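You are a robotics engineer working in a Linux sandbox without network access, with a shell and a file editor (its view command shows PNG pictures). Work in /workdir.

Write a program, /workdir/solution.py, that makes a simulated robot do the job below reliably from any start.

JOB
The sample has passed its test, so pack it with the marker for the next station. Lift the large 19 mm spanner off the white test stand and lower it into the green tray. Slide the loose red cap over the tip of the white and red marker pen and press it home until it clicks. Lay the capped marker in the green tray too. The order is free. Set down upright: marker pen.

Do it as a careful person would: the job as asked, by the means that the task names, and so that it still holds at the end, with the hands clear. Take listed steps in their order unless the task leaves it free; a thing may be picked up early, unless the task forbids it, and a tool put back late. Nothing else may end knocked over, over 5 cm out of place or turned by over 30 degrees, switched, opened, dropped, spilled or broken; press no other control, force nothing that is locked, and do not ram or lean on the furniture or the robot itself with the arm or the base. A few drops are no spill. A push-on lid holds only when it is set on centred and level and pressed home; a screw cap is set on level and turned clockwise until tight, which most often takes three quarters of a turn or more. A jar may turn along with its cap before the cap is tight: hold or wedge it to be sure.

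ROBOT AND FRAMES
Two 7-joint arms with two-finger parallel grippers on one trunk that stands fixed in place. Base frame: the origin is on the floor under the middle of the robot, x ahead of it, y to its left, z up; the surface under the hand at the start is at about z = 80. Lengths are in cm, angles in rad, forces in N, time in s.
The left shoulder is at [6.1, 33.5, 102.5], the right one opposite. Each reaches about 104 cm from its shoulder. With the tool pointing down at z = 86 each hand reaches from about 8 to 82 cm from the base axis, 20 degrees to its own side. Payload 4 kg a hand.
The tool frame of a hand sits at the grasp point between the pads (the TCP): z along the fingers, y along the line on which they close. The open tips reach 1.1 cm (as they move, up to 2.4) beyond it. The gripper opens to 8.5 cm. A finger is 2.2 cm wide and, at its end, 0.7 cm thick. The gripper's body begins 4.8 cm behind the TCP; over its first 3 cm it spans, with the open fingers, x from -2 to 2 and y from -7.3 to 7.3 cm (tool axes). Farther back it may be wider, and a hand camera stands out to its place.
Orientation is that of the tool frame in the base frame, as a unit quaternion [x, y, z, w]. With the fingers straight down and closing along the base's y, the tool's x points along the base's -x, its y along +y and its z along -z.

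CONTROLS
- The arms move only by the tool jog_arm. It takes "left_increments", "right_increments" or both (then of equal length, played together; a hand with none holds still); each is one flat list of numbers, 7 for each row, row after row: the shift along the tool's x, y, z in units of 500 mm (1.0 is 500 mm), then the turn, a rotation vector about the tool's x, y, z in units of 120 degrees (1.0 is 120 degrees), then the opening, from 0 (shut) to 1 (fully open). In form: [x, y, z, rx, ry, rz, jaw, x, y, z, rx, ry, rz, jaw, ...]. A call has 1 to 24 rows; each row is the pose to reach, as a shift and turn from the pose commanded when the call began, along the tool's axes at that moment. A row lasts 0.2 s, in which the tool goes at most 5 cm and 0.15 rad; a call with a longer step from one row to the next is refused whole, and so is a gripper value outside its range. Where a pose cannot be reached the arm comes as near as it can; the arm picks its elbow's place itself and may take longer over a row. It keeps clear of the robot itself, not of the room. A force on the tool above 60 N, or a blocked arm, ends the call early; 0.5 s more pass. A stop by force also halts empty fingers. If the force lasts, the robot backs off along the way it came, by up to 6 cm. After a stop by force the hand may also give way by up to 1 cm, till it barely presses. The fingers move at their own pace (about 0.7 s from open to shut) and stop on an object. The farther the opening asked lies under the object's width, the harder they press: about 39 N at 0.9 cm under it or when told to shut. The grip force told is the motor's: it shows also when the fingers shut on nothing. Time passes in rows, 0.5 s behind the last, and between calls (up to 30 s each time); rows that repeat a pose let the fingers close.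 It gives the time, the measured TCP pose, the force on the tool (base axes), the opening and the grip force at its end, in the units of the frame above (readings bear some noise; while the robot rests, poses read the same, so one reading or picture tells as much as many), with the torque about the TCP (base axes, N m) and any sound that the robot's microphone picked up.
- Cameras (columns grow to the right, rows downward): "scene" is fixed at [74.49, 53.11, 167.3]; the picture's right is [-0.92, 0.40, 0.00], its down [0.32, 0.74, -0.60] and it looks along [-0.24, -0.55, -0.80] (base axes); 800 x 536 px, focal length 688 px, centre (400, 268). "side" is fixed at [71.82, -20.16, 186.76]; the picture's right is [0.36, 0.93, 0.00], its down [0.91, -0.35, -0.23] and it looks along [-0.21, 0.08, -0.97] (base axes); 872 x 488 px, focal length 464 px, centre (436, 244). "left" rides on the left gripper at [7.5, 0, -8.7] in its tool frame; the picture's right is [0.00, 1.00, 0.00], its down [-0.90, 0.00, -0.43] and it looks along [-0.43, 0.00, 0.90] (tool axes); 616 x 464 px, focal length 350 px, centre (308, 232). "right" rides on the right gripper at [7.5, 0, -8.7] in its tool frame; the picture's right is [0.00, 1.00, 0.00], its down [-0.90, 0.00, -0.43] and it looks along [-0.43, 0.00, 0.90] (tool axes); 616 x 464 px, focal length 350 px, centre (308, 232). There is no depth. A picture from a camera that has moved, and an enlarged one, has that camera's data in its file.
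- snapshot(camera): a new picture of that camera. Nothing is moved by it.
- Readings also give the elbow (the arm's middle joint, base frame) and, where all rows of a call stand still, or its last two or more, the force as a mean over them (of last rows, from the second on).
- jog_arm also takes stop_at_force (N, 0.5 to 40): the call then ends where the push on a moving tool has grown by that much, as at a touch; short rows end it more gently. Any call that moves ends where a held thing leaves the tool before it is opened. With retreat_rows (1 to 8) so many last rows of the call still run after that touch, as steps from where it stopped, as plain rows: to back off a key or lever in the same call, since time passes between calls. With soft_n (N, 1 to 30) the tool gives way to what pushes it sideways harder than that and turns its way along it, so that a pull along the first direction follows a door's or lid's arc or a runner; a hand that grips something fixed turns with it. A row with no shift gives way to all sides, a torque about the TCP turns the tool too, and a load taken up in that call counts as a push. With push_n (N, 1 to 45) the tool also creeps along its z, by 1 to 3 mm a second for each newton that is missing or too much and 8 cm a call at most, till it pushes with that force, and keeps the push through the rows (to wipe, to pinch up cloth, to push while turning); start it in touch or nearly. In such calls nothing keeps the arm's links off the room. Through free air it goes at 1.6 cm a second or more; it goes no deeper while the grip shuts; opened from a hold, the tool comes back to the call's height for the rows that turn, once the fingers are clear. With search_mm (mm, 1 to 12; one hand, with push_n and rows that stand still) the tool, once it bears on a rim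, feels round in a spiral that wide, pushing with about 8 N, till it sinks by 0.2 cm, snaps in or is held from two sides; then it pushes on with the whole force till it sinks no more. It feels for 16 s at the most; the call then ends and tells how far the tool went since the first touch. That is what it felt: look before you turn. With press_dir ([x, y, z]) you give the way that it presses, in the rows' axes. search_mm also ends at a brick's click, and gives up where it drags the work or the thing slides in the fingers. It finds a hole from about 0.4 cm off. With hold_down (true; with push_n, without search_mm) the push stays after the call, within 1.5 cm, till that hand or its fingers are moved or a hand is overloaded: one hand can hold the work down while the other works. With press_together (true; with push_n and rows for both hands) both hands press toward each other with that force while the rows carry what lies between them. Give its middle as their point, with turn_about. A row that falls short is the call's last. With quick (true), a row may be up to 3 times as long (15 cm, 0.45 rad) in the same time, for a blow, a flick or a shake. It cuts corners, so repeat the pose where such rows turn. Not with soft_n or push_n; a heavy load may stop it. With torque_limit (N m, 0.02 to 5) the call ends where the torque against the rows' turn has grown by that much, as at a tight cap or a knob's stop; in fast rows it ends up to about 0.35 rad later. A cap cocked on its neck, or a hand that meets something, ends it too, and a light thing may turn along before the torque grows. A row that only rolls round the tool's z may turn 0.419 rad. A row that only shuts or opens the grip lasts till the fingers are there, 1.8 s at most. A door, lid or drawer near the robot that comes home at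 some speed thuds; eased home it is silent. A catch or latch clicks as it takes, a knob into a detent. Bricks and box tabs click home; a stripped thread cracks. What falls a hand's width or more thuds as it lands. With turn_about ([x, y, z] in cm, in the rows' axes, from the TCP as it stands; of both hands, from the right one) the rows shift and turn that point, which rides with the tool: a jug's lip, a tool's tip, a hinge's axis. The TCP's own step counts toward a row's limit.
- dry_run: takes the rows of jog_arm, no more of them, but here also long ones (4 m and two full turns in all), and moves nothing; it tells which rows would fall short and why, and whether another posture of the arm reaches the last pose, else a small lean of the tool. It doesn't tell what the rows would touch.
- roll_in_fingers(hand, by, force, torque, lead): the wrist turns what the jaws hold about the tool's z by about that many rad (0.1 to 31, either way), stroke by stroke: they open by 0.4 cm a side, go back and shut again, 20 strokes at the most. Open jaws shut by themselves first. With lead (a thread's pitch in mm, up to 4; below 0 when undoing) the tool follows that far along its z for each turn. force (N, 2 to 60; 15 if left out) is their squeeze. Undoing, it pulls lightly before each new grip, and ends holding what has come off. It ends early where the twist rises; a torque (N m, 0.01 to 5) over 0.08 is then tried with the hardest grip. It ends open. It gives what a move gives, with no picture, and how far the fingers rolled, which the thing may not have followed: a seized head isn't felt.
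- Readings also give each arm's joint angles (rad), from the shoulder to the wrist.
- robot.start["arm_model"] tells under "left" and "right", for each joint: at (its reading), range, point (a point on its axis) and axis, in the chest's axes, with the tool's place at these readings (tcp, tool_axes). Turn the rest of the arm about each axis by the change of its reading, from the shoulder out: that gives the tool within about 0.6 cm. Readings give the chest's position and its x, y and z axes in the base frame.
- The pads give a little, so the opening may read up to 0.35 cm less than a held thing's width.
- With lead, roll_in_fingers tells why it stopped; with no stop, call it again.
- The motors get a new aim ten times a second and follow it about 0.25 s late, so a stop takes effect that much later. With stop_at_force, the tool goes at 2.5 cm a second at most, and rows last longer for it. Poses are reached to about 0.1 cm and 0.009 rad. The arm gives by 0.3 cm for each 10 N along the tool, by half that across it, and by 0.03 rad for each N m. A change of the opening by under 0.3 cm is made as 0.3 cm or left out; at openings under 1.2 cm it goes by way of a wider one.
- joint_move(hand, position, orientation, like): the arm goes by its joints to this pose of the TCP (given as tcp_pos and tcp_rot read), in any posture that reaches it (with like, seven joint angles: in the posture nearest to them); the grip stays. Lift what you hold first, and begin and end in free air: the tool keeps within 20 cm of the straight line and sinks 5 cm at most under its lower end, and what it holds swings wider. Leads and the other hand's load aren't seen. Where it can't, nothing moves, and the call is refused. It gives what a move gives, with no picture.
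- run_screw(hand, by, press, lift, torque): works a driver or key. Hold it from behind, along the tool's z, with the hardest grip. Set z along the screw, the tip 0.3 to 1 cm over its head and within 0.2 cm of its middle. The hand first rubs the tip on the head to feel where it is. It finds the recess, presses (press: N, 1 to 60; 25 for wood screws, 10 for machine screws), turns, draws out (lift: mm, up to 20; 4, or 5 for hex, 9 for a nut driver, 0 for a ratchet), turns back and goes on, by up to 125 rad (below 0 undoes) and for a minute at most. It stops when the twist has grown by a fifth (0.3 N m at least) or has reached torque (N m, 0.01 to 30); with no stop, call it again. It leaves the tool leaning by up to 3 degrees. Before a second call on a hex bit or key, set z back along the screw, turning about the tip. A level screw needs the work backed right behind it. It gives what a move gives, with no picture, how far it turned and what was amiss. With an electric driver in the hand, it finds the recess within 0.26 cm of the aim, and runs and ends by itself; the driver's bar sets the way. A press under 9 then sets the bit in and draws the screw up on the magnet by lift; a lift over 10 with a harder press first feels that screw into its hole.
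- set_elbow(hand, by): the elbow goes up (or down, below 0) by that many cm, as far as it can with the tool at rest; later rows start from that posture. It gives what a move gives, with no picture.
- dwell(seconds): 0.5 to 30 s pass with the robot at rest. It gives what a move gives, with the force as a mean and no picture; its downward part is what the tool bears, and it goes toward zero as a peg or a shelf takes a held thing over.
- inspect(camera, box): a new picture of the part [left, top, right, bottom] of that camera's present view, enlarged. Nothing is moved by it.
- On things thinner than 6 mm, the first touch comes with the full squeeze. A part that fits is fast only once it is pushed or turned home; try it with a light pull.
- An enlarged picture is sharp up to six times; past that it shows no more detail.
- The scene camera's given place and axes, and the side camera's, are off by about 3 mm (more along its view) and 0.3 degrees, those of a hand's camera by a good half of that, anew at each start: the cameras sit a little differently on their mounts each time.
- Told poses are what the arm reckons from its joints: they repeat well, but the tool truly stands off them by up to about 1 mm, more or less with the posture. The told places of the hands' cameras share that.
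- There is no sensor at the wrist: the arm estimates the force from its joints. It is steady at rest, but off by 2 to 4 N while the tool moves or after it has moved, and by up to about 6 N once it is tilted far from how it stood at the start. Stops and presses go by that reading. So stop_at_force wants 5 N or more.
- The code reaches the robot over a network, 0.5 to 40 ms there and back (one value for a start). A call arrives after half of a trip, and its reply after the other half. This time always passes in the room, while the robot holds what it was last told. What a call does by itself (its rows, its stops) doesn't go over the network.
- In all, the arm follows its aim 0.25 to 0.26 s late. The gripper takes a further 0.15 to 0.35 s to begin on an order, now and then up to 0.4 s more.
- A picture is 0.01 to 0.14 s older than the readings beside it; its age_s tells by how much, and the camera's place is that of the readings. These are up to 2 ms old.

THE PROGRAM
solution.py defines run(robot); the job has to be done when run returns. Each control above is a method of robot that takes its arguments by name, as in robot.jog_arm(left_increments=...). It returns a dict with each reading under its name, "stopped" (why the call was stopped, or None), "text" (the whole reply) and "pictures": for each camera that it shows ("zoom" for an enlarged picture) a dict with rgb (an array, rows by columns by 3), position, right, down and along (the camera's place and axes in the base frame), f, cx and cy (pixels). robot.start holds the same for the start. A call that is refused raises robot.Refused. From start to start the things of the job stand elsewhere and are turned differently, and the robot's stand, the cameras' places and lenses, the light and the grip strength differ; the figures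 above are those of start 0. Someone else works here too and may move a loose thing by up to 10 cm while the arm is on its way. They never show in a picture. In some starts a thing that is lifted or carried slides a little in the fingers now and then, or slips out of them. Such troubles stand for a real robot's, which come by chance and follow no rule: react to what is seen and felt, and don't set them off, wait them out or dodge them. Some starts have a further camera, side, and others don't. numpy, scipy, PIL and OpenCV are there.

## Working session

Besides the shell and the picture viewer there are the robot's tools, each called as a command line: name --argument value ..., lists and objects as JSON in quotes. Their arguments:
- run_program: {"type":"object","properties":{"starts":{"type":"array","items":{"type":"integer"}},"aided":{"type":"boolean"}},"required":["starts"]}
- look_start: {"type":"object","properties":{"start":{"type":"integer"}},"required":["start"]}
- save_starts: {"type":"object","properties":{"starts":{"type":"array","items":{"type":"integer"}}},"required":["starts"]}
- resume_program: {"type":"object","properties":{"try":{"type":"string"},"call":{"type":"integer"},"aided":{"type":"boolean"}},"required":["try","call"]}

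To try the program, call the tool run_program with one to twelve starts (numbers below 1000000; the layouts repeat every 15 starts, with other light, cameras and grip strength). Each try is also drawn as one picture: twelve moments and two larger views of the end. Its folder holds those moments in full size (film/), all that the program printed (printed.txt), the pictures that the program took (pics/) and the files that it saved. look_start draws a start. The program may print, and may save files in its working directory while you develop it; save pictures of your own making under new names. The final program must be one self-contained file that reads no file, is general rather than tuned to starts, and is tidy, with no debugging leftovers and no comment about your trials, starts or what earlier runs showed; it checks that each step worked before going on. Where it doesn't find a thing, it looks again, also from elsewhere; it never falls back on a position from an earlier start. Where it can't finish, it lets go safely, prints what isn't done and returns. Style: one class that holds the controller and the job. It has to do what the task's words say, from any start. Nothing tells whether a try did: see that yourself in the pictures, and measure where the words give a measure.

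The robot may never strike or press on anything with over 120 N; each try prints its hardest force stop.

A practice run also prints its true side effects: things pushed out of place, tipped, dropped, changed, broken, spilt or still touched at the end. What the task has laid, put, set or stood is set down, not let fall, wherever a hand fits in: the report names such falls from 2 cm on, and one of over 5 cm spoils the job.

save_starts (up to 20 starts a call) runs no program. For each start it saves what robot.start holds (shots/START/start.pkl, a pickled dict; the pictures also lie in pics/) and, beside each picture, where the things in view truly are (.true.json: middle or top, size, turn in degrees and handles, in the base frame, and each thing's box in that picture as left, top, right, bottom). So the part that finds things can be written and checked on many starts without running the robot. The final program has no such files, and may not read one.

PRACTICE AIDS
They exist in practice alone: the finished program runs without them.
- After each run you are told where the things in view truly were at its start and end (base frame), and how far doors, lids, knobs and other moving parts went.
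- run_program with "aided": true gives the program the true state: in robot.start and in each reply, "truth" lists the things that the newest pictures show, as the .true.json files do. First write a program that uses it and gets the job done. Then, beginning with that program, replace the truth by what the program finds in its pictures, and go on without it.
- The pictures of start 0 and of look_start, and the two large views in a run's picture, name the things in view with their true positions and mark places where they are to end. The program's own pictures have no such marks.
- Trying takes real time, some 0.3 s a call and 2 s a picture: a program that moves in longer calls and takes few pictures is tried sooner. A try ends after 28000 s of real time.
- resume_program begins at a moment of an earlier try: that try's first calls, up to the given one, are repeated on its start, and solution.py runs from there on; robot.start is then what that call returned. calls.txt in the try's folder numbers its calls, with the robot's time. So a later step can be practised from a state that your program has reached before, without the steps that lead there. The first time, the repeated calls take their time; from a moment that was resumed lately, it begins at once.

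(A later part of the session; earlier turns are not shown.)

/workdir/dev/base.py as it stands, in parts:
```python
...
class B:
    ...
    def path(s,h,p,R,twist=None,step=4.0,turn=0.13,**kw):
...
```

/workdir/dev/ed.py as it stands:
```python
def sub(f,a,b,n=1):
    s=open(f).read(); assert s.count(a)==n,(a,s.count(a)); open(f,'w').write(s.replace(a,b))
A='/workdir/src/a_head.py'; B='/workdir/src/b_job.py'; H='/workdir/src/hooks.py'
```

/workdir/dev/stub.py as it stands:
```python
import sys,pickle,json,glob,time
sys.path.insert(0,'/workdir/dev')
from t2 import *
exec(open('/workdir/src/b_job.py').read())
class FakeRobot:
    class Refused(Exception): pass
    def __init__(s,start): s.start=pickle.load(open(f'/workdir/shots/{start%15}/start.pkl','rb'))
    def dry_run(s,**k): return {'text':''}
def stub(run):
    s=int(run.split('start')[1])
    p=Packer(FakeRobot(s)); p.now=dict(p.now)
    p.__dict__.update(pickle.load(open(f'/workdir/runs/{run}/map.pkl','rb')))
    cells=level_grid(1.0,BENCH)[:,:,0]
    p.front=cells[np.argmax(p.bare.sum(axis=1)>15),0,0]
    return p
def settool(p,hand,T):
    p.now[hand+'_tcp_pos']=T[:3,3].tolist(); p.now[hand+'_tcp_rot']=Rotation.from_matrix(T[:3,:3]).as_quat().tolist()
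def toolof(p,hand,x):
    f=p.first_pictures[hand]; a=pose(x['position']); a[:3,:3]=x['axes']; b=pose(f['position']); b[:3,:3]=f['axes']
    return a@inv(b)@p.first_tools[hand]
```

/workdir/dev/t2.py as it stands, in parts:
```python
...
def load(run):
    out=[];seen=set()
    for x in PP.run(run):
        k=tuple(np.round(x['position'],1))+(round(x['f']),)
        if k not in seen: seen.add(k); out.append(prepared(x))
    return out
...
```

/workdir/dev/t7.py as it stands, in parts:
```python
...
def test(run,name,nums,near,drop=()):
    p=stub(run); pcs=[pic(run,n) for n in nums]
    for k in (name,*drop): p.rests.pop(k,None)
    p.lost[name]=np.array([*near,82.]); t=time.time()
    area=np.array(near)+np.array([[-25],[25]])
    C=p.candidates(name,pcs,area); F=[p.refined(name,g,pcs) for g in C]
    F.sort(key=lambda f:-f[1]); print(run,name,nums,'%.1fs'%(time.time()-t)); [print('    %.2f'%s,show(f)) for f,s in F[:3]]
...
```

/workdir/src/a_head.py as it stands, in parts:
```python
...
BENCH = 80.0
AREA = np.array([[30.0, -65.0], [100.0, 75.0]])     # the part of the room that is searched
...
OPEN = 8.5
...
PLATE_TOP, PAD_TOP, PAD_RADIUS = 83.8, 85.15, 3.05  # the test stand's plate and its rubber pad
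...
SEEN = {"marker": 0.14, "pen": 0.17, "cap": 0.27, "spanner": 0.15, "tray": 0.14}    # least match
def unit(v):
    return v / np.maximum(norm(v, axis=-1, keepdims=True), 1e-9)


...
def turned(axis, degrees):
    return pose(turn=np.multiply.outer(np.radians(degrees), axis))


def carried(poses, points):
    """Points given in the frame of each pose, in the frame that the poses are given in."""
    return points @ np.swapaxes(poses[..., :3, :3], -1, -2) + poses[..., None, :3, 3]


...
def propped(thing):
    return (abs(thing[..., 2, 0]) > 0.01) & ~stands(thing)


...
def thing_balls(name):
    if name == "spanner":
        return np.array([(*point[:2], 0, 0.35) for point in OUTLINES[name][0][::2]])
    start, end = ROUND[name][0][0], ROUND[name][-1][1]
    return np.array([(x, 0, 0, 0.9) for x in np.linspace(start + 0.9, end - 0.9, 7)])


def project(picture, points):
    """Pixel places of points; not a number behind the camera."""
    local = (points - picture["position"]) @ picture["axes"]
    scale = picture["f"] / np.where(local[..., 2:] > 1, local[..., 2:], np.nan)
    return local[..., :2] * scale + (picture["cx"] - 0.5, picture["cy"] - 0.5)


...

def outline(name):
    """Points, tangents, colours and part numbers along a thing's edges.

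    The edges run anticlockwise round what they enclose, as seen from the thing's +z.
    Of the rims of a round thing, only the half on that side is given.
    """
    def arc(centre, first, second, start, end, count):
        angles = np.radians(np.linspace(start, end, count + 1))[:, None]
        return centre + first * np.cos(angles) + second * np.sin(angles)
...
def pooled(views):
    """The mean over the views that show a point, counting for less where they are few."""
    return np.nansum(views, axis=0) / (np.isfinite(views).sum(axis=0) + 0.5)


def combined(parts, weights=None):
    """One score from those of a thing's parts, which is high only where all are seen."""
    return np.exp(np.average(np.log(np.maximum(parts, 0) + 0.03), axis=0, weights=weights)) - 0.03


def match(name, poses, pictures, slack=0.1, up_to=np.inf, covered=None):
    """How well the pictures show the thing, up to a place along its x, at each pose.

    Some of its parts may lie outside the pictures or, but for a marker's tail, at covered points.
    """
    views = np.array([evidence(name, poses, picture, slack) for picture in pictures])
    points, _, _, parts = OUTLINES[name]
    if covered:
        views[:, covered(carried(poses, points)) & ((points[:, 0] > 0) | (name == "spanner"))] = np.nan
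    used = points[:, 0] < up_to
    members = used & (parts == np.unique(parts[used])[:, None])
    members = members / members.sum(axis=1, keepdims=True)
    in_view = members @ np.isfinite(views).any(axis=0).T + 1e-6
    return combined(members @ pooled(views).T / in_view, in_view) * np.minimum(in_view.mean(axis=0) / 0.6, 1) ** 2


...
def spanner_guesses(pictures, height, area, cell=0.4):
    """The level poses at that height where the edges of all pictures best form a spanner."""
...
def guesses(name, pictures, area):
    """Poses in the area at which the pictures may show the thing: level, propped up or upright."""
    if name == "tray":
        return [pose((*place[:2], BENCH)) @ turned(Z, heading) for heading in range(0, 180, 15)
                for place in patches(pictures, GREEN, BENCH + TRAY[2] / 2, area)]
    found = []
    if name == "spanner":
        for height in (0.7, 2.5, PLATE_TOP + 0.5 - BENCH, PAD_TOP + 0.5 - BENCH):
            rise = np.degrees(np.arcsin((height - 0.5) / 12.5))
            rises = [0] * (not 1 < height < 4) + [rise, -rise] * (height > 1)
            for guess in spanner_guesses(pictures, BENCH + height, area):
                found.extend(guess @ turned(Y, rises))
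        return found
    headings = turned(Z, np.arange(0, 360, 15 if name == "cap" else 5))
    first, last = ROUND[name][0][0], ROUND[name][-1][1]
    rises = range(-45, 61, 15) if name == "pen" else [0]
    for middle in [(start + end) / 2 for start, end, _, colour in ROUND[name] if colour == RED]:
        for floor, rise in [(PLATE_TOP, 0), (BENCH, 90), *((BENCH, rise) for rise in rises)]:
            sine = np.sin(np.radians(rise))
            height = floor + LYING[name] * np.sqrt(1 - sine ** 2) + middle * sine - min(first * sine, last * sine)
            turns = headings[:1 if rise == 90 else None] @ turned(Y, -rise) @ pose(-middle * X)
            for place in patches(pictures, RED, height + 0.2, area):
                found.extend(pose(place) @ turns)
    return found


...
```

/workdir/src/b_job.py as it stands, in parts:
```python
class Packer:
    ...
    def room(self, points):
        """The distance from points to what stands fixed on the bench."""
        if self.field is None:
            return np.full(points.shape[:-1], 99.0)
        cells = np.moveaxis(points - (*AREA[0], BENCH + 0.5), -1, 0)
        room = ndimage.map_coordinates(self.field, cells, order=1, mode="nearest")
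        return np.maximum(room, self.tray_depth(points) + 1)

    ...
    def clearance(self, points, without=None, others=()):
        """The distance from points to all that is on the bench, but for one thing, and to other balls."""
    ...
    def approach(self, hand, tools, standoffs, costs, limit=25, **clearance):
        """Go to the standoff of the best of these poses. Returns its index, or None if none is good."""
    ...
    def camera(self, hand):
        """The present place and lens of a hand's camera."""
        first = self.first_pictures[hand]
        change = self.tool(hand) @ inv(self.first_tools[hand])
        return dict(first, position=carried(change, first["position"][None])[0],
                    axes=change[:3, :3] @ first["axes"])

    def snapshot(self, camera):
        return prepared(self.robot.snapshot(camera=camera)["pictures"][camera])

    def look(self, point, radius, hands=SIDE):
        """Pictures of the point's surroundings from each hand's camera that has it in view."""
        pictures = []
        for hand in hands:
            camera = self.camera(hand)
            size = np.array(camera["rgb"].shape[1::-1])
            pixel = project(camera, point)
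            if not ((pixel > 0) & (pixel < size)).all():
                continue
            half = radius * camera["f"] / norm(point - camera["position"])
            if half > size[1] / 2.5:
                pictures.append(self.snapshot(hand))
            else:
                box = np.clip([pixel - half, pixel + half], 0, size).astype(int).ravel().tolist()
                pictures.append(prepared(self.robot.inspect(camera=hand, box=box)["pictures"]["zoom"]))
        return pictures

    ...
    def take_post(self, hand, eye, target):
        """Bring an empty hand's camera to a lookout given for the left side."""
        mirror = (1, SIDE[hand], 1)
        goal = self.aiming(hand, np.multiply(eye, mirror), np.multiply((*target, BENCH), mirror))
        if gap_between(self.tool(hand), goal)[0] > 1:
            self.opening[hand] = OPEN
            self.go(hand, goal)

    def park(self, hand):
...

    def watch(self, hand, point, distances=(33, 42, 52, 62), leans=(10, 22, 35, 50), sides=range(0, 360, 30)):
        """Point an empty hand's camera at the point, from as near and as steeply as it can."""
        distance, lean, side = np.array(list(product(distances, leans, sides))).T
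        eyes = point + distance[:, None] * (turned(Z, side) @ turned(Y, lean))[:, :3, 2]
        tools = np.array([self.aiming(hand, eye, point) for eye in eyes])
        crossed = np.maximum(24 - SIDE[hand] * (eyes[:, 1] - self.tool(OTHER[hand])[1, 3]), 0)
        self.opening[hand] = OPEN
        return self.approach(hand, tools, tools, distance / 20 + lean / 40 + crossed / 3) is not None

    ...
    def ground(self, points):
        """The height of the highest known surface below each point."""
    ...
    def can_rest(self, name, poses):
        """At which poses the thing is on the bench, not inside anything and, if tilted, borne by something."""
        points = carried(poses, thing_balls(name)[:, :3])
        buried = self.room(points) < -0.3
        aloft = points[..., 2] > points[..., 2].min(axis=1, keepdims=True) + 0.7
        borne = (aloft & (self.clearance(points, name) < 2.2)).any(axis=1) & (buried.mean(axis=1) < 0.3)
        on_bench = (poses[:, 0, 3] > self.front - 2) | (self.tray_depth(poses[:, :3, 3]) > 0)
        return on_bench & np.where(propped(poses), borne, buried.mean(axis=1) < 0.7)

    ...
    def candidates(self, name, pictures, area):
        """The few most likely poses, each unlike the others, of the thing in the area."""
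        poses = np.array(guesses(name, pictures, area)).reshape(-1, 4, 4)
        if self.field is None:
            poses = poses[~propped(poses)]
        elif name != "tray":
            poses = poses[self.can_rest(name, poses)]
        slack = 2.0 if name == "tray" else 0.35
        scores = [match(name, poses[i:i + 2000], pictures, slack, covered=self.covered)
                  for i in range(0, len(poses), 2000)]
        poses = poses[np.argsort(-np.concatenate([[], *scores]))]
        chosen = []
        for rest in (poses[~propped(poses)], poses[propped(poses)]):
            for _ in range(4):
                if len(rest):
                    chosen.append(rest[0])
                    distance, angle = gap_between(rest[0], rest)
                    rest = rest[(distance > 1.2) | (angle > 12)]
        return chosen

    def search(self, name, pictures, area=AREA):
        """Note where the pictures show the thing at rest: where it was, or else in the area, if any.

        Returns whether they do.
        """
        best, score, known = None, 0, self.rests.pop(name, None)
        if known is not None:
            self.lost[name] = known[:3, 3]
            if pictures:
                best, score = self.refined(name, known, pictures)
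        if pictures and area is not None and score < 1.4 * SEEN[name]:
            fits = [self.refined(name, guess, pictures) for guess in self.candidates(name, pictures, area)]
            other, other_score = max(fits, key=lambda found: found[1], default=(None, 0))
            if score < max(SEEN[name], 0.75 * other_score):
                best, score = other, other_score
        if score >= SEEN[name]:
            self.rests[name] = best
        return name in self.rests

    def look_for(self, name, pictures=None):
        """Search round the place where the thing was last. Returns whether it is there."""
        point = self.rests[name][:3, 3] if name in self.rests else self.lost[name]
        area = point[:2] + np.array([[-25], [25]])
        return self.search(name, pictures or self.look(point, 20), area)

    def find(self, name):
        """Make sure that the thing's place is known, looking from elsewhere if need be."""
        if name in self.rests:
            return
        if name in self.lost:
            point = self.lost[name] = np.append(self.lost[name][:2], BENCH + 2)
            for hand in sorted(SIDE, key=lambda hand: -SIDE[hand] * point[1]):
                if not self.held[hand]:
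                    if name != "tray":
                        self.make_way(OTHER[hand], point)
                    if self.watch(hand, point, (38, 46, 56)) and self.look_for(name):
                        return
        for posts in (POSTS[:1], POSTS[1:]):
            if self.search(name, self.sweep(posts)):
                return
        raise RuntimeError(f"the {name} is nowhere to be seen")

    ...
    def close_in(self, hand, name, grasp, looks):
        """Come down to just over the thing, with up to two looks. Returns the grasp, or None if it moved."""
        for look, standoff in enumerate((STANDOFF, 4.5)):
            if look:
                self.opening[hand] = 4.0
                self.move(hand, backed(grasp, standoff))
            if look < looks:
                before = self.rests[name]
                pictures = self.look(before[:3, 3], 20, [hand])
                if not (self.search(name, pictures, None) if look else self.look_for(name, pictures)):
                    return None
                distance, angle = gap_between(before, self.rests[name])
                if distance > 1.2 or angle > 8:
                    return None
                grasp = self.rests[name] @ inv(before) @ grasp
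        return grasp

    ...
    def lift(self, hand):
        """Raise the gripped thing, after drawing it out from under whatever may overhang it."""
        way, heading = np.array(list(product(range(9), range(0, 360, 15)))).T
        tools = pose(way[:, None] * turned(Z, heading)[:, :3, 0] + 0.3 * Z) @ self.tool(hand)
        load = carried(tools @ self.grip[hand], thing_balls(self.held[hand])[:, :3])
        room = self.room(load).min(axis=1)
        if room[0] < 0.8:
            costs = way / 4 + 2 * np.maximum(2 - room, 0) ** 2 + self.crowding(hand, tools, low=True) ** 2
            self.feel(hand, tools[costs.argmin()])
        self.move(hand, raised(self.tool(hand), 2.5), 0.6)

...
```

```bash
cd /workdir; grep -v ' dry ' runs/019_start15/log.txt | cut -c1-200 | sed -n 1,200p
```

```text
#14 20s search tray (56.32 21.61 80.00 h7.8 e0.0) [0.33, 0.33, 0.33, 0.33] n6 true ([56.3, 21.8, 83.0], 8.0, 0, 14) cpu 2.0
#14 20s search cap (56.06 -16.85 82.20 h0.0 e90.0) [0.49, 0.18, 0.18, 0.18] n6 true ([55.9, -17.0, 82.2], -90.0, 0, 14) cpu 0.9
#14 20s search marker (61.95 -6.96 80.90 h-2.6 e0.0) [0.27, 0.2, 0.18, 0.13] n6 true ([61.9, -6.9, 80.9], -90.0, 90, 14) cpu 3.6
#14 20s search spanner (78.33 -27.81 85.65 h-82.0 e0.0) [0.28, 0.17, 0.14, 0.14] n6 true ([78.2, -27.9, 85.6], -82.0, 0, 14) cpu 11.3
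#16 20s survey pad [ 78.4363661  -28.60636521  85.15      ] cpu 19.4
layout 0 /workdir/runs/019_start15
#19 44s search cap (56.11 -17.00 82.20 h0.0 e90.0) [0.51] n1 true ([55.9, -17.0, 82.2], -90.0, 0, 19) cpu 0.1
#21 46s search cap (56.11 -16.98 82.20 h0.0 e90.0) [0.55] n1 true ([55.9, -17.0, 82.2], -90.0, 0, 21) cpu 0.1
#21 46s close_in left cap tool (56.20 -16.62 84.13 h75.0 e-20.0) z [-0.09 -0.33 -0.94] in thing [ 1.93  0.36 -0.1 ] crowd 0.00 cpu 0.3
   #23 jog left ['stop_at_force'] [56.14, -16.64, 84.13] F [0.4, 0.6, 0.5] w 4.05 
#26 53s pick left cap True grip (0.20 0.00 2.00 h180.0 e-69.8) w 2.04 cpu 0.5
#32 63s search marker (61.92 -6.78 80.90 h0.0 e0.0) [0.4] n1 true ([61.9, -6.9, 80.9], -90.0, 90, 32) cpu 0.2
#34 65s search marker (61.91 -6.81 80.90 h-0.0 e0.0) [0.35] n1 true ([61.9, -6.9, 80.9], -90.0, 90, 34) cpu 0.2
#34 65s close_in right marker tool (61.77 -6.81 82.53 h-0.0 e5.0) z [ 0.09 -0.   -1.  ] in thing [-0.14  0.    1.63] crowd 0.00 cpu 0.4
   #36 jog right ['stop_at_force'] [61.71, -6.81, 82.47] F [-0.3, 0.8, 1.0] w 4.05 
#39 72s pick right marker True grip (-0.05 0.00 1.71 h0.0 e4.7) w 1.77 cpu 1.1
#39 72s meeting (57.00 -2.46 87.28 h90.0 e35.0) right z [ 0.    0.64 -0.77] left z [-0.34 -0.77 -0.54] cpu 2.3
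   #41 jog right [] [58.72, -4.67, 87.4] F [2.7, -0.2, 2.4] w 0.0 stopped in row 13 (right hand): the held thing left the tool
>> Setback: the marker slipped out of the right hand.
#46 81s search marker (58.83 -6.15 80.90 h45.4 e0.0) [0.23, 0.06, 0.1, 0.1] n2 true ([58.9, -6.3, 80.9], 135.0, 90, 46) cpu 0.9
#49 85s search marker (58.76 -6.27 80.90 h45.2 e0.0) [0.42] n1 true ([58.9, -6.3, 80.9], 135.0, 90, 49) cpu 0.2
#51 87s search marker (58.76 -6.27 80.90 h45.2 e0.0) [0.35] n1 true ([58.9, -6.3, 80.9], 135.0, 90, 51) cpu 0.1
#51 87s close_in right marker tool (59.11 -5.91 82.45 h45.2 e0.0) z [ 0. -0. -1.] in thing [0.5  0.   1.55] crowd 0.00 cpu 0.4
   #53 jog right ['stop_at_force'] [59.17, -5.85, 82.51] F [-0.7, 0.4, 1.5] w 4.05 
#56 94s pick right marker True grip (-0.48 0.00 1.54 h0.0 e0.3) w 1.77 cpu 2.0
#56 94s meeting (58.23 -2.13 87.28 h120.0 e35.0) right z [-0.29  0.5  -0.82] left z [ 0.09 -0.84 -0.54] cpu 2.4
#59 100s look_in_hand right True grip (-0.68 0.00 1.72 h0.0 e1.3) at (58.28 -2.15 87.03 h119.9 e34.1) [0.35, 0.35, 0.3] true ([58.2, -2.1, 87.3], 136.0, 55, 59) cpu 0.3
#64 106s sight_joint True [10.15  0.14 -0.26] tilt [-0.3 -0.9] L (0.19 0.00 2.18 h-180.0 e-70.1) R (-0.69 0.00 1.71 h0.0 e0.3) [0.57, 0.57, 0.57, 0.24, 0.24, 0.06] cpu 0.8
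#67 107s sight_joint True [ 9.49 -0.12  0.03] tilt [ 0.8 -0.5] L (0.18 0.00 2.15 h-180.0 e-69.5) R (-0.72 0.00 1.74 h-0.0 e0.2) [0.57, 0.57, 0.57, 0.22, 0.22, 0.07] cpu 0.8
#70 109s sight_joint True [9.38 0.08 0.02] tilt [-0.3  0.3] L (0.17 0.00 2.13 h180.0 e-69.9) R (-0.73 0.00 1.72 h0.0 e0.2) [0.57, 0.57, 0.57, 0.23, 0.23, 0.06] cpu 0.8
   #72 jog left ['stop_at_force'] [55.97, 3.12, 91.02] F [-1.8, 2.4, 0.4] w 2.04 
   #73 jog left ['push_n', 'press_dir'] [56.45, 2.26, 90.45] F [-7.8, 11.0, 7.9] w 2.04 heard: snap
#76 120s look_in_hand left True grip (1.98 0.00 6.48 h180.0 e-69.8) at (59.10 -3.14 86.14 h120.0 e35.0) [0.36, 0.36, 0.36] true ([59.1, -3.5, 86.1], 137.0, 55, 76) cpu 0.4
#78 125s cap_marker  cpu 6.0
#84 134s look_in_hand left True grip (1.98 0.00 6.69 h-180.0 e-69.0) at (65.11 28.99 94.61 h-79.5 e89.2) [0.33, 0.33, 0.33] true ([65.2, 28.8, 94.5], -178.0, 0, 84) cpu 0.5
#84 134s search tray (56.13 21.80 80.00 h7.6 e0.0) [0.28] n2 true ([56.3, 21.8, 83.0], 8.0, 0, 84) cpu 0.2
   #87 jog left ['stop_at_force'] [64.99, 29.73, 94.72] F [0.5, -0.6, 0.1] w 2.04 
   #88 jog left ['stop_at_force'] [65.0, 29.75, 93.35] F [1.0, -1.9, 0.9] w 2.04 stopped in row 14 (left hand): touch
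   #89 jog left ['stop_at_force'] [65.03, 29.68, 93.35] F [0.8, -0.9, 1.4] w 2.04 stopped in row 5 (left hand): touch
#93 148s search pen (64.87 29.13 86.30 h-97.4 e90.0) [0.36] n2 true ([65.0, 29.0, 86.3], -178.0, 0, 93) cpu 0.2
#93 148s put left tray=True True spanner(78.33 -27.81 85.65 h-82.0 e0.0) tray(56.13 21.80 80.00 h7.6 e0.0) pen(64.87 29.13 86.30 h-97.4 e90.0) cpu 1.6
#95 152s pick left spanner False  cpu 0.4
#100 161s search spanner (78.14 -28.06 85.65 h-82.2 e0.0) [0.27] n1 true ([78.2, -27.9, 85.6], -82.0, 0, 100) cpu 0.1
#102 163s search spanner (78.14 -28.12 85.65 h-82.5 e0.0) [0.26] n1 true ([78.2, -27.9, 85.6], -82.0, 0, 102) cpu 0.1
#102 163s close_in right spanner tool (77.42 -23.86 86.80 h95.3 e-14.9) z [ 0.17 -0.24 -0.96] in thing [-4.31 -0.16  1.15] crowd 0.07 cpu 0.3
   #104 jog right ['stop_at_force'] [77.49, -23.99, 86.81] F [-1.2, 1.4, 1.3] w 4.01 
#107 170s pick right spanner True grip (-3.93 0.00 2.21 h180.0 e15.0) w 1.6 cpu 0.9
   #109 jog right [] [73.48, -22.57, 91.27] F [-1.0, 1.8, 0.5] w 0.0 stopped in row 5 (right hand): the held thing left the tool
>> Setback: the spanner slipped out of the right hand.
#112 177s search spanner (87.28 -12.53 84.30 h16.9 e0.0) [0.26, 0.17, 0.16, 0.28, 0.16, 0.28, 0.11] n1 true ([78.3, -27.5, 85.6], -80.0, 0, 112) cpu 2.4
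#114 182s pick left spanner False  cpu 0.4
#117 186s search spanner (87.41 -12.78 84.30 h13.7 e0.0) [0.23] n1 true ([78.3, -27.5, 85.6], -80.0, 0, 117) cpu 0.1
#119 188s search spanner (86.64 -12.81 84.30 h14.8 e0.0) [0.24] n1 true ([78.3, -27.5, 85.6], -80.0, 0, 119) cpu 0.1
#119 188s close_in right spanner tool (80.50 -14.82 85.60 h3.8 e33.5) z [ 0.5   0.36 -0.79] in thing [-6.44 -0.37  1.3 ] crowd 1.13 cpu 0.4
   #121 jog right ['stop_at_force'] [79.73, -15.37, 86.74] F [1.3, 0.1, 2.0] w 2.65 stopped in row 8 (right hand): touch
   #122 jog right ['stop_at_force'] [79.95, -15.3, 86.75] F [0.9, -1.2, 3.4] w 2.65 stopped in row 3 (right hand): touch
>> Setback: the fingers met something on their way to the spanner.
#126 196s search spanner (87.46 -13.71 84.30 h10.3 e0.0) [0.18, 0.13, 0.0, 0.29, 0.23, 0.15, 0.1] n1 true ([78.3, -27.5, 85.6], -80.0, 0, 126) cpu 2.7
#128 203s pick left spanner False  cpu 0.4
#131 208s search spanner (86.68 -12.96 84.30 h13.2 e0.0) [0.24] n1 true ([78.3, -27.5, 85.6], -80.0, 0, 131) cpu 0.1
#133 210s search spanner (86.44 -12.75 84.30 h15.1 e0.0) [0.23] n1 true ([78.3, -27.5, 85.6], -80.0, 0, 133) cpu 0.1
#133 210s close_in right spanner tool (80.88 -14.64 85.59 h10.9 e14.4) z [ 0.18  0.32 -0.93] in thing [-5.86 -0.37  1.29] crowd 1.28 cpu 0.4
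   #135 jog right ['stop_at_force'] [80.73, -14.94, 86.73] F [-0.3, -0.6, 2.0] w 2.65 stopped in row 10 (right hand): touch
   #136 jog right ['stop_at_force'] [80.75, -14.96, 86.72] F [-0.4, -0.3, 2.9] w 2.58 stopped in row 3 (right hand): touch
>> Setback: the fingers met something on their way to the spanner.
#140 218s search spanner (87.40 -13.80 84.30 h10.6 e0.0) [0.18, 0.13, 0.0, 0.3, 0.29, 0.15, 0.1] n1 true ([78.3, -27.5, 85.6], -80.0, 0, 140) cpu 2.7
#142 224s pick left spanner False  cpu 0.3
#146 232s search spanner (79.83 -26.46 84.30 h-79.7 e0.0) [0.32, 0.29, 0.0, 0.07, 0.2, 0.19, 0.05] n1 true ([78.3, -27.5, 85.6], -80.0, 0, 146) cpu 2.7
#146 232s close_in right spanner None cpu 2.7
#151 246s search spanner (78.71 -26.95 83.44 h-76.0 e-14.6) [0.2, 0.11, 0.14, 0.34, 0.2, 0.34, 0.34] n1 true ([78.3, -27.5, 85.6], -80.0, 0, 151) cpu 2.1
#151 246s close_in right spanner None cpu 2.1
#155 252s search spanner (78.50 -26.91 83.54 h-76.8 e-15.1) [0.32] n1 true ([78.3, -27.5, 85.6], -80.0, 0, 155) cpu 0.1
#157 254s search spanner (78.54 -27.01 83.46 h-77.0 e-14.7) [0.32] n1 true ([78.3, -27.5, 85.6], -80.0, 0, 157) cpu 0.1
#157 254s close_in right spanner tool (77.31 -22.91 86.64 h99.6 e-10.0) z [ 0.16 -0.15 -0.98] in thing [-4.93 -0.28  1.98] crowd 0.13 cpu 0.4
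   #159 jog right ['stop_at_force'] [77.33, -22.94, 86.55] F [-1.8, 1.9, 0.4] w 3.71 
   #162 jog right ['stop_at_force'] [73.34, -29.85, 87.02] F [-1.8, 0.8, -0.4] w 1.6 
#163 265s pick right spanner True grip (-3.60 0.00 3.91 h180.0 e25.1) w 1.6 cpu 6.3
#170 279s look_in_hand right True grip (-4.38 0.00 1.88 h180.0 e15.0) at (55.67 21.60 91.55 h-25.7 e9.9) [0.14, 0.16, 0.27] true ([55.8, 21.6, 91.1], -26.0, 12, 170) cpu 0.4
#170 279s search tray (55.87 21.51 80.00 h7.4 e0.0) [0.23] n2 true ([56.3, 21.8, 83.0], 8.0, 0, 170) cpu 0.3
   #173 jog right ['stop_at_force'] [51.37, 23.5, 84.45] F [-2.4, 0.7, -1.3] w 1.56 
   #174 jog right ['stop_at_force'] [51.37, 23.54, 83.1] F [-1.1, 1.6, 1.4] w 1.56 stopped in row 14 (right hand): touch
   #175 jog right ['stop_at_force'] [51.37, 23.53, 83.1] F [0.1, 1.6, 0.1] w 1.56 stopped in row 6 (right hand): touch
#180 294s search spanner (55.80 21.55 80.90 h-25.3 e0.0) [0.32] n2 true ([55.7, 21.9, 80.9], -25.0, 0, 180) cpu 0.2
#180 294s put right tray=True True pen(64.87 29.13 86.30 h-97.4 e90.0) tray(55.87 21.51 80.00 h7.4 e0.0) spanner(55.80 21.55 80.90 h-25.3 e0.0) cpu 3.2
#186 303s search tray (56.04 21.62 80.00 h8.1 e0.0) [0.28] n1 true ([56.2, 21.7, 83.0], 8.0, 0, 186) cpu 0.2
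#186 303s search pen (64.80 29.03 86.30 h-97.4 e90.0) [0.36] n1 true ([64.9, 29.0, 86.3], -178.0, 0, 186) cpu 0.1
#186 303s search spanner (55.49 21.75 80.90 h-24.3 e0.0) [0.34] n1 true ([55.7, 21.9, 80.9], -25.0, 0, 186) cpu 0.1
>> Done.
>> calls 188 pictures 44 time 305.6
```

View /workdir/runs/019_start15/film.png

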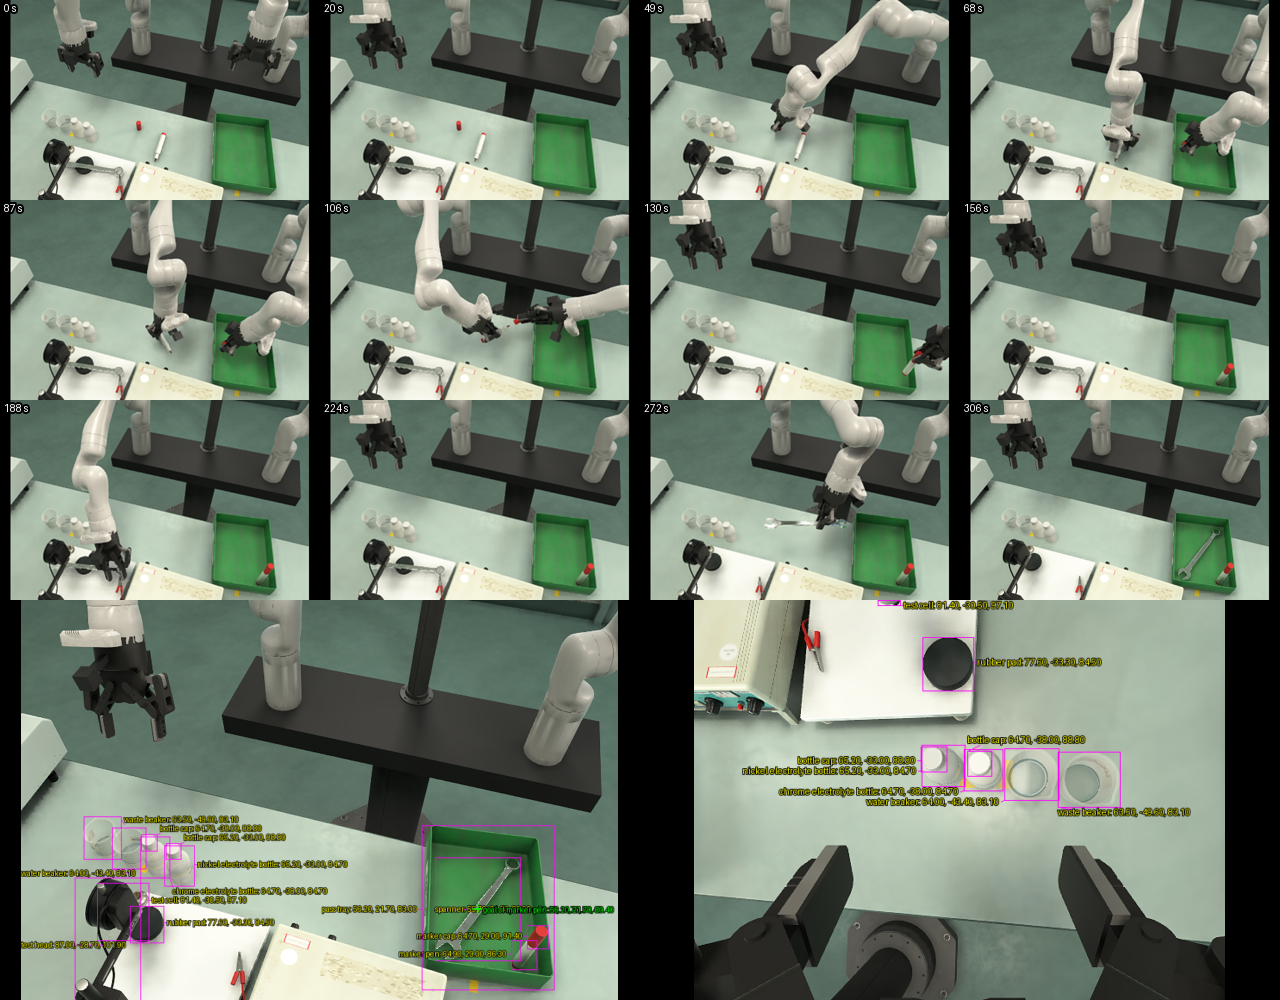

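```bash
cd /workdir/dev; cat t7.py; cat pl.py; cat four.py; sed -n 1,60p t2.py; python3 pl.py 019_start15 90 170
```

```text
from stub import *
import re
def test(run,name,nums,near,drop=()):
    p=stub(run); pcs=[pic(run,n) for n in nums]
    for k in (name,*drop): p.rests.pop(k,None)
    p.lost[name]=np.array([*near,82.]); t=time.time()
    area=np.array(near)+np.array([[-25],[25]])
    C=p.candidates(name,pcs,area); F=[p.refined(name,g,pcs) for g in C]
    F.sort(key=lambda f:-f[1]); print(run,name,nums,'%.1fs'%(time.time()-t)); [print('    %.2f'%s,show(f)) for f,s in F[:3]]
if __name__=='__main__':
  for n in ([57,58],[61,65],[79],[84]): test('018_start15','marker',n,(62,-7))
  for n in ([78],[81],[86],[90]): test('018_start19','pen',n,(59,34))
import sys,glob,json,os,numpy as np
run=sys.argv[1]; lo,hi=int(sys.argv[2]),int(sys.argv[3])
for f in sorted(glob.glob(f'/workdir/runs/{run}/pics/*.png'),key=lambda f:int(os.path.basename(f).split('_')[0])):
    n=int(os.path.basename(f).split('_')[0])
    if lo<=n<=hi:
        j=json.load(open(f[:-3]+'json')); print(os.path.basename(f)[:-4],np.round(j['position']),np.round(j['along'],1),round(j['f']),end=' | ')
import sys,glob,cv2,numpy as np
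from PIL import Image
run=sys.argv[1]
ims=[]
for n in sys.argv[2:]:
    im=Image.open(sorted(glob.glob(f'/workdir/runs/{run}/pics/{int(n):03d}_*.png'))[0]).convert('RGB'); im.thumbnail((616,464)); c=Image.new('RGB',(616,464)); c.paste(im); ims.append(np.array(c))
if len(ims)%2: ims.append(ims[0]*0)
Image.fromarray(np.vstack([np.hstack(ims[i:i+2]) for i in range(0,len(ims),2)])).save('/workdir/dev/m.png')
import sys,time,json,glob; sys.path.insert(0,'/workdir/dev')
exec(open('/workdir/src/a_head.py').read())
import pics as PP
def truth(s):
    out={}
    for f in glob.glob(f'/workdir/shots/{s%15}/pics/*.true.json'):
        for t in json.load(open(f))['things']:
            if 'centre' in t: out[t['name']]=t
            elif t['name']=='pass tray': out.setdefault('pass tray',dict(t,centre=t['top']))
    return out
def show(T): return '%.2f %.2f %.2f yaw %.1f el %.1f'%(*T[:3,3],np.degrees(np.arctan2(T[1,0],T[0,0])),np.degrees(np.arcsin(np.clip(T[2,0],-1,1))))
def load(run):
    out=[];seen=set()
    for x in PP.run(run):
        k=tuple(np.round(x['position'],1))+(round(x['f']),)
        if k not in seen: seen.add(k); out.append(prepared(x))
    return out
if __name__=='__main__':
  for s in map(int,sys.argv[2:]):
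    pcs=load(f'009_start{s}'); tr=truth(s)
    print('start',s,len(pcs))
    for name,key in (('cap','marker cap'),('marker','marker pen'),('tray','pass tray'),('spanner','spanner')):
        if name[0] not in sys.argv[1]: continue
        t0=time.time()
        if name=='cap': G=[pose(b)@turned(Y,-90) for b in patches(pcs,RED,82.2)]; sp=(0,.4,.4,0,0,0); reach=.4
        if name=='marker': G=[pose(b)@turned(Z,a)@pose((5.5,0,0)) for b in patches(pcs,RED,80.9) for a in range(0,360,5)]; sp=(.4,.4,0,0,0,3); reach=.4
        if name=='tray': G=[pose((b[0],b[1],80))@turned(Z,a) for b in patches(pcs,GREEN,83) for a in range(0,180,15)]; sp=(2.5,2.5,0,0,0,8); reach=2
        if name=='spanner': G=[g for h in (80.8,82.5,84.2,85.9) for g in spanner_guesses(pcs,h)]; sp=(.4,.3,.5,0,0,1.5); reach=.3
        G=np.array(G); t1=time.time()
        sc=match(name,G,pcs,reach); t2=time.time()
        keep=[]
        for i in np.argsort(-sc):
            if all(norm(G[i][:3,3]-G[k][:3,3])>5 or abs(G[i][:3,0]@G[k][:3,0])<.8 for k in keep): keep.append(i)
            if len(keep)==3: break
        print(' ',name,len(G),'true',*[tr.get(key,{}).get(k) for k in('centre','yaw')],'t %.1f %.1f'%(t1-t0,t2-t1))
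        for i in keep[:2]:
            t0=time.time(); T=fit(name,G[i],pcs,sp,reach)
            print('     %.2f'%sc[i],show(T),'%.2f'%match(name,T[None],pcs)[0],np.round([match(name,T[None],[x])[0] for x in pcs],2),'%.1fs'%(time.time()-t0))
def draw(x,items,crop=None,k=2):
    im=cv2.resize(x['rgb'],None,fx=k,fy=k,interpolation=cv2.INTER_CUBIC); allp=[]
    for name,T in items:
        pts=OUTLINES[name][0]
        if name in ROUND:
            eye=carried(inv(T),x['position'][None])[0]; T=T@pose(turn=np.arctan2(-eye[1],eye[2])*X); pts=pts*np.where(np.isclose(pts[:,0],np.clip(eye[0],ROUND[name][0][0],ROUND[name][-1][1]))[:,None],(1,1,-1),1)
        for u in project(x,carried(T,pts)):
            if np.isfinite(u).all(): cv2.circle(im,tuple(int(round(v)) for v in (u+.5)*k-.5),2,(0,0,255) if name!='cap' else (255,255,0),-1); allp.append(u)
    if crop and allp:
        c=(np.min(allp,0)+np.max(allp,0))/2*k; h=crop*k
        im=cv2.getRectSubPix(im,(int(2*h),int(2*h)),tuple(map(float,c)))
    return im
def pic(run,n): return prepared(PP.load(glob.glob(f'/workdir/runs/{run}/pics/{n:03d}_*.png')[0]))
091_left [63. 11. 93.] [-0.3 -0.9 -0.4] 350 | 100_left [ 66.  40. 107.] [-0.1 -0.7 -0.7] 350 | 101_right [ 57.   3. 111.] [-0.   0.6 -0.8] 350 | 111_left [ 67.  44. 110.] [-0.1 -0.7 -0.7] 350 | 112_right [ 57.   3. 111.] [-0.   0.6 -0.8] 350 | 120_right [ 73. -12. 105.] [ 0.2 -0.6 -0.8] 350 | 122_right [ 75. -14.  97.] [ 0.2 -0.6 -0.8] 350 | 134_zoom [ 75. -20. 119.] [-0.  -0.2 -1. ] 440 | 139_right [ 78. -22. 106.] [ 0.1  0.3 -0.9] 350 | 142_right [ 81. -19. 100.] [ 0.1  0.3 -0.9] 350 | 149_zoom [ 81. -16. 119.] [ 0.1  0.1 -1. ] 441 | 155_right [ 85. -21. 107.] [-0.2  0.2 -0.9] 350 | 157_right [ 86. -18. 100.] [-0.2  0.2 -0.9] 350 | 165_zoom [ 81. -16. 119.] [ 0.1  0.1 -1. ] 440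 | 
```

```bash
cd /workdir/dev; python3 pl.py 019_start15 165 230; cat stub.py; python3 four.py 019_start15 134 139 149 165
```

```text
165_zoom [ 81. -16. 119.] [ 0.1  0.1 -1. ] 440 | 172_right [ 65. -24.  97.] [ 0.8  0.4 -0.5] 350 | 178_right [ 71. -14. 106.] [ 0.3 -0.5 -0.8] 350 | 182_right [ 73. -13. 105.] [ 0.2 -0.5 -0.8] 350 | 185_right [ 74. -14.  98.] [ 0.2 -0.5 -0.8] 350 | 198_left [ 56.  47. 105.] [ 0.  -0.8 -0.6] 350 | 199_right [42. 27. 96.] [ 0.7 -0.2 -0.6] 350 | 209_left [ 56.  47. 105.] [ 0.  -0.8 -0.6] 350 | 210_right [ 39.  26. 101.] [ 0.6 -0.2 -0.8] 350 | 217_zoom [ 62.  25. 125.] [-0.1 -0.1 -1. ] 444 | import sys,pickle,json,glob,time
sys.path.insert(0,'/workdir/dev')
from t2 import *
exec(open('/workdir/src/b_job.py').read())
class FakeRobot:
    class Refused(Exception): pass
    def __init__(s,start): s.start=pickle.load(open(f'/workdir/shots/{start%15}/start.pkl','rb'))
    def dry_run(s,**k): return {'text':''}
def stub(run):
    s=int(run.split('start')[1])
    p=Packer(FakeRobot(s)); p.now=dict(p.now)
    p.__dict__.update(pickle.load(open(f'/workdir/runs/{run}/map.pkl','rb')))
    cells=level_grid(1.0,BENCH)[:,:,0]
    p.front=cells[np.argmax(p.bare.sum(axis=1)>15),0,0]
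    return p
def settool(p,hand,T):
    p.now[hand+'_tcp_pos']=T[:3,3].tolist(); p.now[hand+'_tcp_rot']=Rotation.from_matrix(T[:3,:3]).as_quat().tolist()
def toolof(p,hand,x):
    f=p.first_pictures[hand]; a=pose(x['position']); a[:3,:3]=x['axes']; b=pose(f['position']); b[:3,:3]=f['axes']
    return a@inv(b)@p.first_tools[hand]
```

View /workdir/dev/m.png

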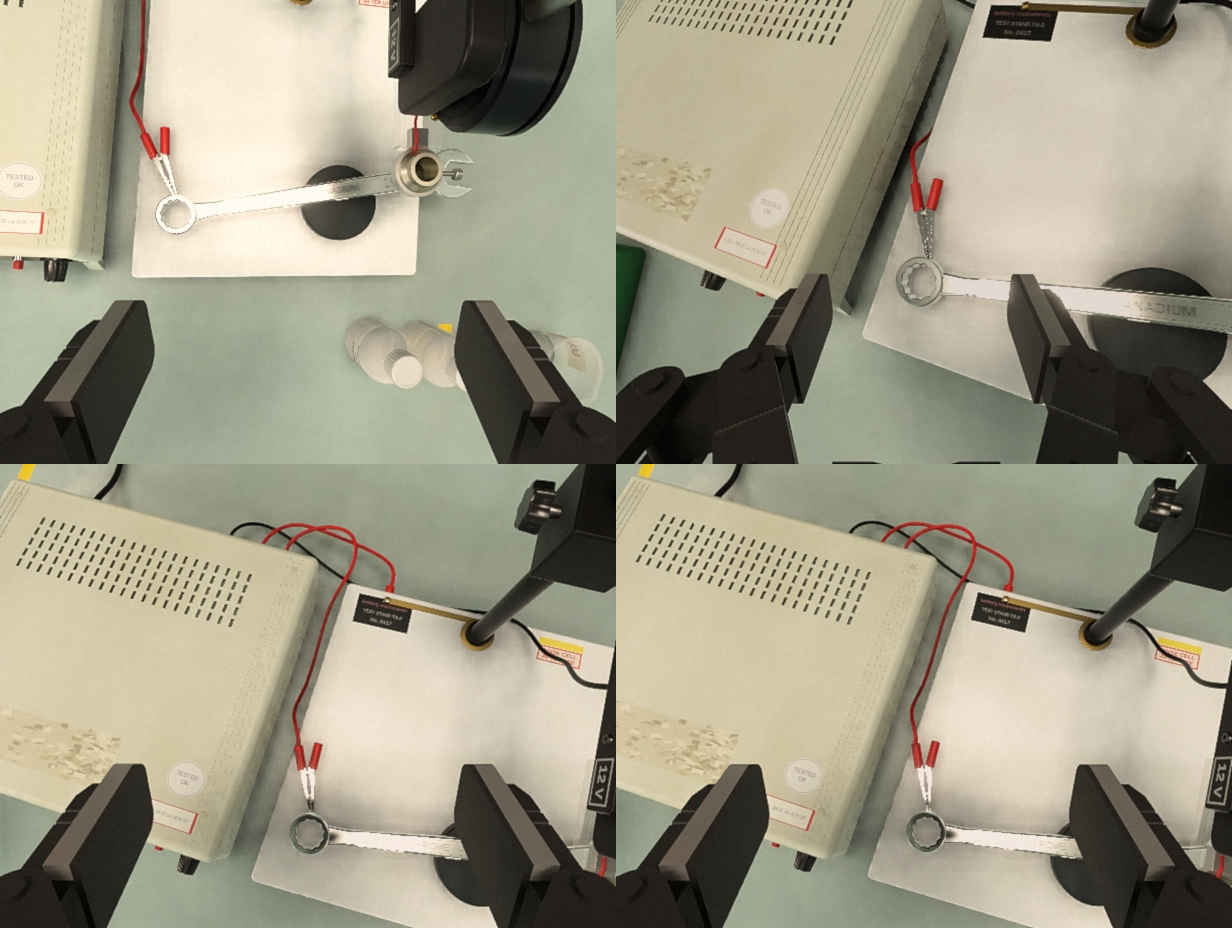

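```bash
cd /workdir; rm -rf src_v3; cp -r src src_v3; cd dev; python3 - <<'E'
from ed import *
sub(A,'''def outline(name):''','''def in_view(picture, points):
    pixels = project(picture, points)
    return ((pixels > 0) & (pixels < picture["rgb"].shape[1::-1])).all(axis=-1)


def outline(name):''')
sub(A,'''    in_view = members @ np.isfinite(views).any(axis=0).T + 1e-6
    return combined(members @ pooled(views).T / in_view, in_view) * np.minimum(in_view.mean(axis=0) / 0.6, 1) ** 2
''','''    shown = members @ np.isfinite(views).any(axis=0).T + 1e-6
    return combined(members @ pooled(views).T / shown, shown) * np.minimum(shown.mean(axis=0) / 0.6, 1) ** 2
''')
sub(A,'''        for height in (0.7, 2.5, PLATE_TOP + 0.5 - BENCH, PAD_TOP + 0.5 - BENCH):
            rise = np.degrees(np.arcsin((height - 0.5) / 12.5))
            rises = [0] * (not 1 < height < 4) + [rise, -rise] * (height > 1)
            for guess in spanner_guesses(pictures, BENCH + height, area):
                found.extend(guess @ turned(Y, rises))
        return found
''','''        for middle in (BENCH, BENCH + 2, PLATE_TOP, PAD_TOP):
            drops = [middle - end for end in (BENCH, PLATE_TOP, PAD_TOP) if end <= middle]
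            rises = np.degrees(np.arcsin(np.unique(np.outer((-1, 1), drops)) / 12.5))
            for guess in spanner_guesses(pictures, middle + 0.6, area):
                found.extend(guess @ turned(Y, rises))
        return found
''')
sub(B,'''            size = np.array(camera["rgb"].shape[1::-1])
            pixel = project(camera, point)
            if not ((pixel > 0) & (pixel < size)).all():
                continue
''','''            if not in_view(camera, point):
                continue
            size, pixel = camera["rgb"].shape[1::-1], project(camera, point)
''')
sub(B,'''    def watch(self, hand, point, distances=(33, 42, 52, 62), leans=(10, 22, 35, 50), sides=range(0, 360, 30)):
        """Point an empty hand's camera at the point, from as near and as steeply as it can."""
''','''    def watch(self, hand, point, distances=(33, 42, 52, 62), leans=(10, 22, 35, 50), sides=range(0, 360, 30),
              unlike=()):
        """Point an empty hand's camera at the point: near, steeply, and unlike these pictures."""
''')
sub(B,'''        self.opening[hand] = OPEN
        return self.approach(hand, tools, tools, distance / 20 + lean / 40 + crossed / 3) is not None
''','''        costs = distance / 20 + lean / 40 + crossed / 3
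        for picture in unlike:
            costs += np.maximum(0.5 - norm(unit(eyes - point) - unit(picture["position"] - point), axis=1), 0) * 30
        self.opening[hand] = OPEN
        return self.approach(hand, tools, tools, costs) is not None
''')
sub(B,'''        borne = (aloft & (self.clearance(points, name) < 2.2)).any(axis=1) & (buried.mean(axis=1) < 0.3)
''','''        touching = (self.clearance(points, name) < 2.2) | (points[..., 2] - self.ground(points) < 0.9)
        borne = (aloft & touching).any(axis=1) & (buried.mean(axis=1) < 0.3)
''')
sub(B,'''        """The few most likely poses, each unlike the others, of the thing in the area."""
        poses = np.array(guesses(name, pictures, area)).reshape(-1, 4, 4)
        if self.field is None:
            poses = poses[~propped(poses)]
        elif name != "tray":
            poses = poses[self.can_rest(name, poses)]
''','''        """The few most likely poses in the area. But for the tray, two pictures must show all of it."""
        poses = np.array(guesses(name, pictures, area)).reshape(-1, 4, 4)
        if name != "tray":
            points = carried(poses, thing_balls(name)[:, :3])
            poses = poses[sum(in_view(picture, points) for picture in pictures).min(axis=1) >= 2]
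            poses = poses[~propped(poses) if self.field is None else self.can_rest(name, poses)]
''')
sub(B,'''    def search(self, name, pictures, area=AREA):
        """Note where the pictures show the thing at rest: where it was, or else in the area, if any.
''','''    def search(self, name, pictures, area=AREA):
        """Note where the pictures show the thing at rest: where it was, or else in the area.
''')
sub(B,'''        if pictures and area is not None and score < 1.4 * SEEN[name]:
''','''        if len(pictures) > (name != "tray") and score < 1.4 * SEEN[name]:
''')
sub(B,'''                    if self.watch(hand, point, (38, 46, 56)) and self.look_for(name):
                        return
''','''                    pictures = []
                    while len(pictures) < 3 and self.watch(hand, point, (38, 46, 56), unlike=pictures):
                        pictures.append(self.snapshot(hand))
                        if self.look_for(name, pictures):
                            return
''')
sub(B,'''                pictures = self.look(before[:3, 3], 20, [hand])
                if not (self.search(name, pictures, None) if look else self.look_for(name, pictures)):
''','''                if not self.search(name, self.look(before[:3, 3], 20, [hand])):
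''')
sub(B,'''        if room[0] < 0.8:
''','''        if room[0] < 0.8 and load[0, :, 2].max() < BENCH + 2:
''')
E
cat > /tmp/t.py <<'E'
import sys; sys.path.insert(0,'/workdir/dev')
from t7 import *
for n in ([134,149],[134,139],[149,178],[172,178],[134,149,178]): test('019_start15','spanner',n,(76,-24))
for n in ([57,58],[61,65],[79,84]): test('018_start15','marker',n,(62,-7))
for n in ([78,81],[81,86],[86,90]): test('018_start19','pen',n,(59,34))
E
python3 /tmp/t.py
```

```text
019_start15 spanner [134, 149] 2.4s
    0.25 78.35 -26.95 83.09 yaw -79.1 el -12.8
    0.25 78.37 -26.95 83.07 yaw -79.0 el -12.8
    0.25 78.38 -26.95 83.08 yaw -79.0 el -12.8
019_start15 spanner [134, 139] 2.0s
    0.02 77.81 -12.05 80.50 yaw 178.1 el 0.0
019_start15 spanner [149, 178] 2.8s
    0.27 78.79 -26.98 83.08 yaw -76.2 el -12.8
    0.27 78.79 -26.99 83.07 yaw -76.2 el -12.7
    0.27 78.81 -26.98 83.08 yaw -76.0 el -12.8
019_start15 spanner [172, 178] 2.2s
    0.09 87.51 -13.99 84.30 yaw 10.7 el 0.0
    0.00 85.40 -13.80 80.50 yaw -174.0 el 0.0
    0.00 83.40 -13.80 80.50 yaw -174.0 el 0.0
019_start15 spanner [134, 149, 178] 3.6s
    0.28 78.49 -26.97 83.03 yaw -78.2 el -12.5
    0.26 78.30 -27.43 85.65 yaw -79.6 el 0.0
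    0.19 87.53 -13.75 84.30 yaw 10.4 el 0.0
018_start15 marker [57, 58] 0.7s
    0.19 70.53 -5.64 80.90 yaw 0.1 el 0.0
    0.12 68.95 -1.97 80.90 yaw 42.9 el 0.0
    0.09 67.61 -5.59 80.90 yaw 3.1 el 0.0
018_start15 marker [61, 65] 0.9s
    0.32 70.65 -5.66 80.90 yaw 0.3 el 0.0
    0.29 70.64 -5.53 80.90 yaw 3.0 el 0.0
    0.28 70.64 -5.87 80.90 yaw -3.0 el 0.0
018_start15 marker [79, 84] 0.9s
    0.31 70.65 -5.59 80.90 yaw 0.1 el 0.0
    0.28 70.64 -5.39 80.90 yaw 3.0 el 0.0
    0.27 70.64 -5.77 80.90 yaw -3.0 el 0.0
018_start19 pen [78, 81] 1.9s
    0.39 59.39 33.28 83.63 yaw 57.1 el 27.7
    0.39 59.39 33.28 83.63 yaw 57.1 el 27.7
    0.31 59.22 33.01 83.47 yaw 57.0 el 25.7
018_start19 pen [81, 86] 1.5s
    0.38 59.40 33.25 83.62 yaw 57.4 el 27.6
    0.38 59.41 33.25 83.62 yaw 57.4 el 27.6
    0.21 60.81 35.47 84.75 yaw 59.1 el 43.7
018_start19 pen [86, 90] 2.1s
    0.38 59.40 33.25 83.61 yaw 57.5 el 27.5
    0.38 59.41 33.26 83.61 yaw 57.5 el 27.5
    0.21 60.79 35.43 84.73 yaw 58.5 el 43.2
```

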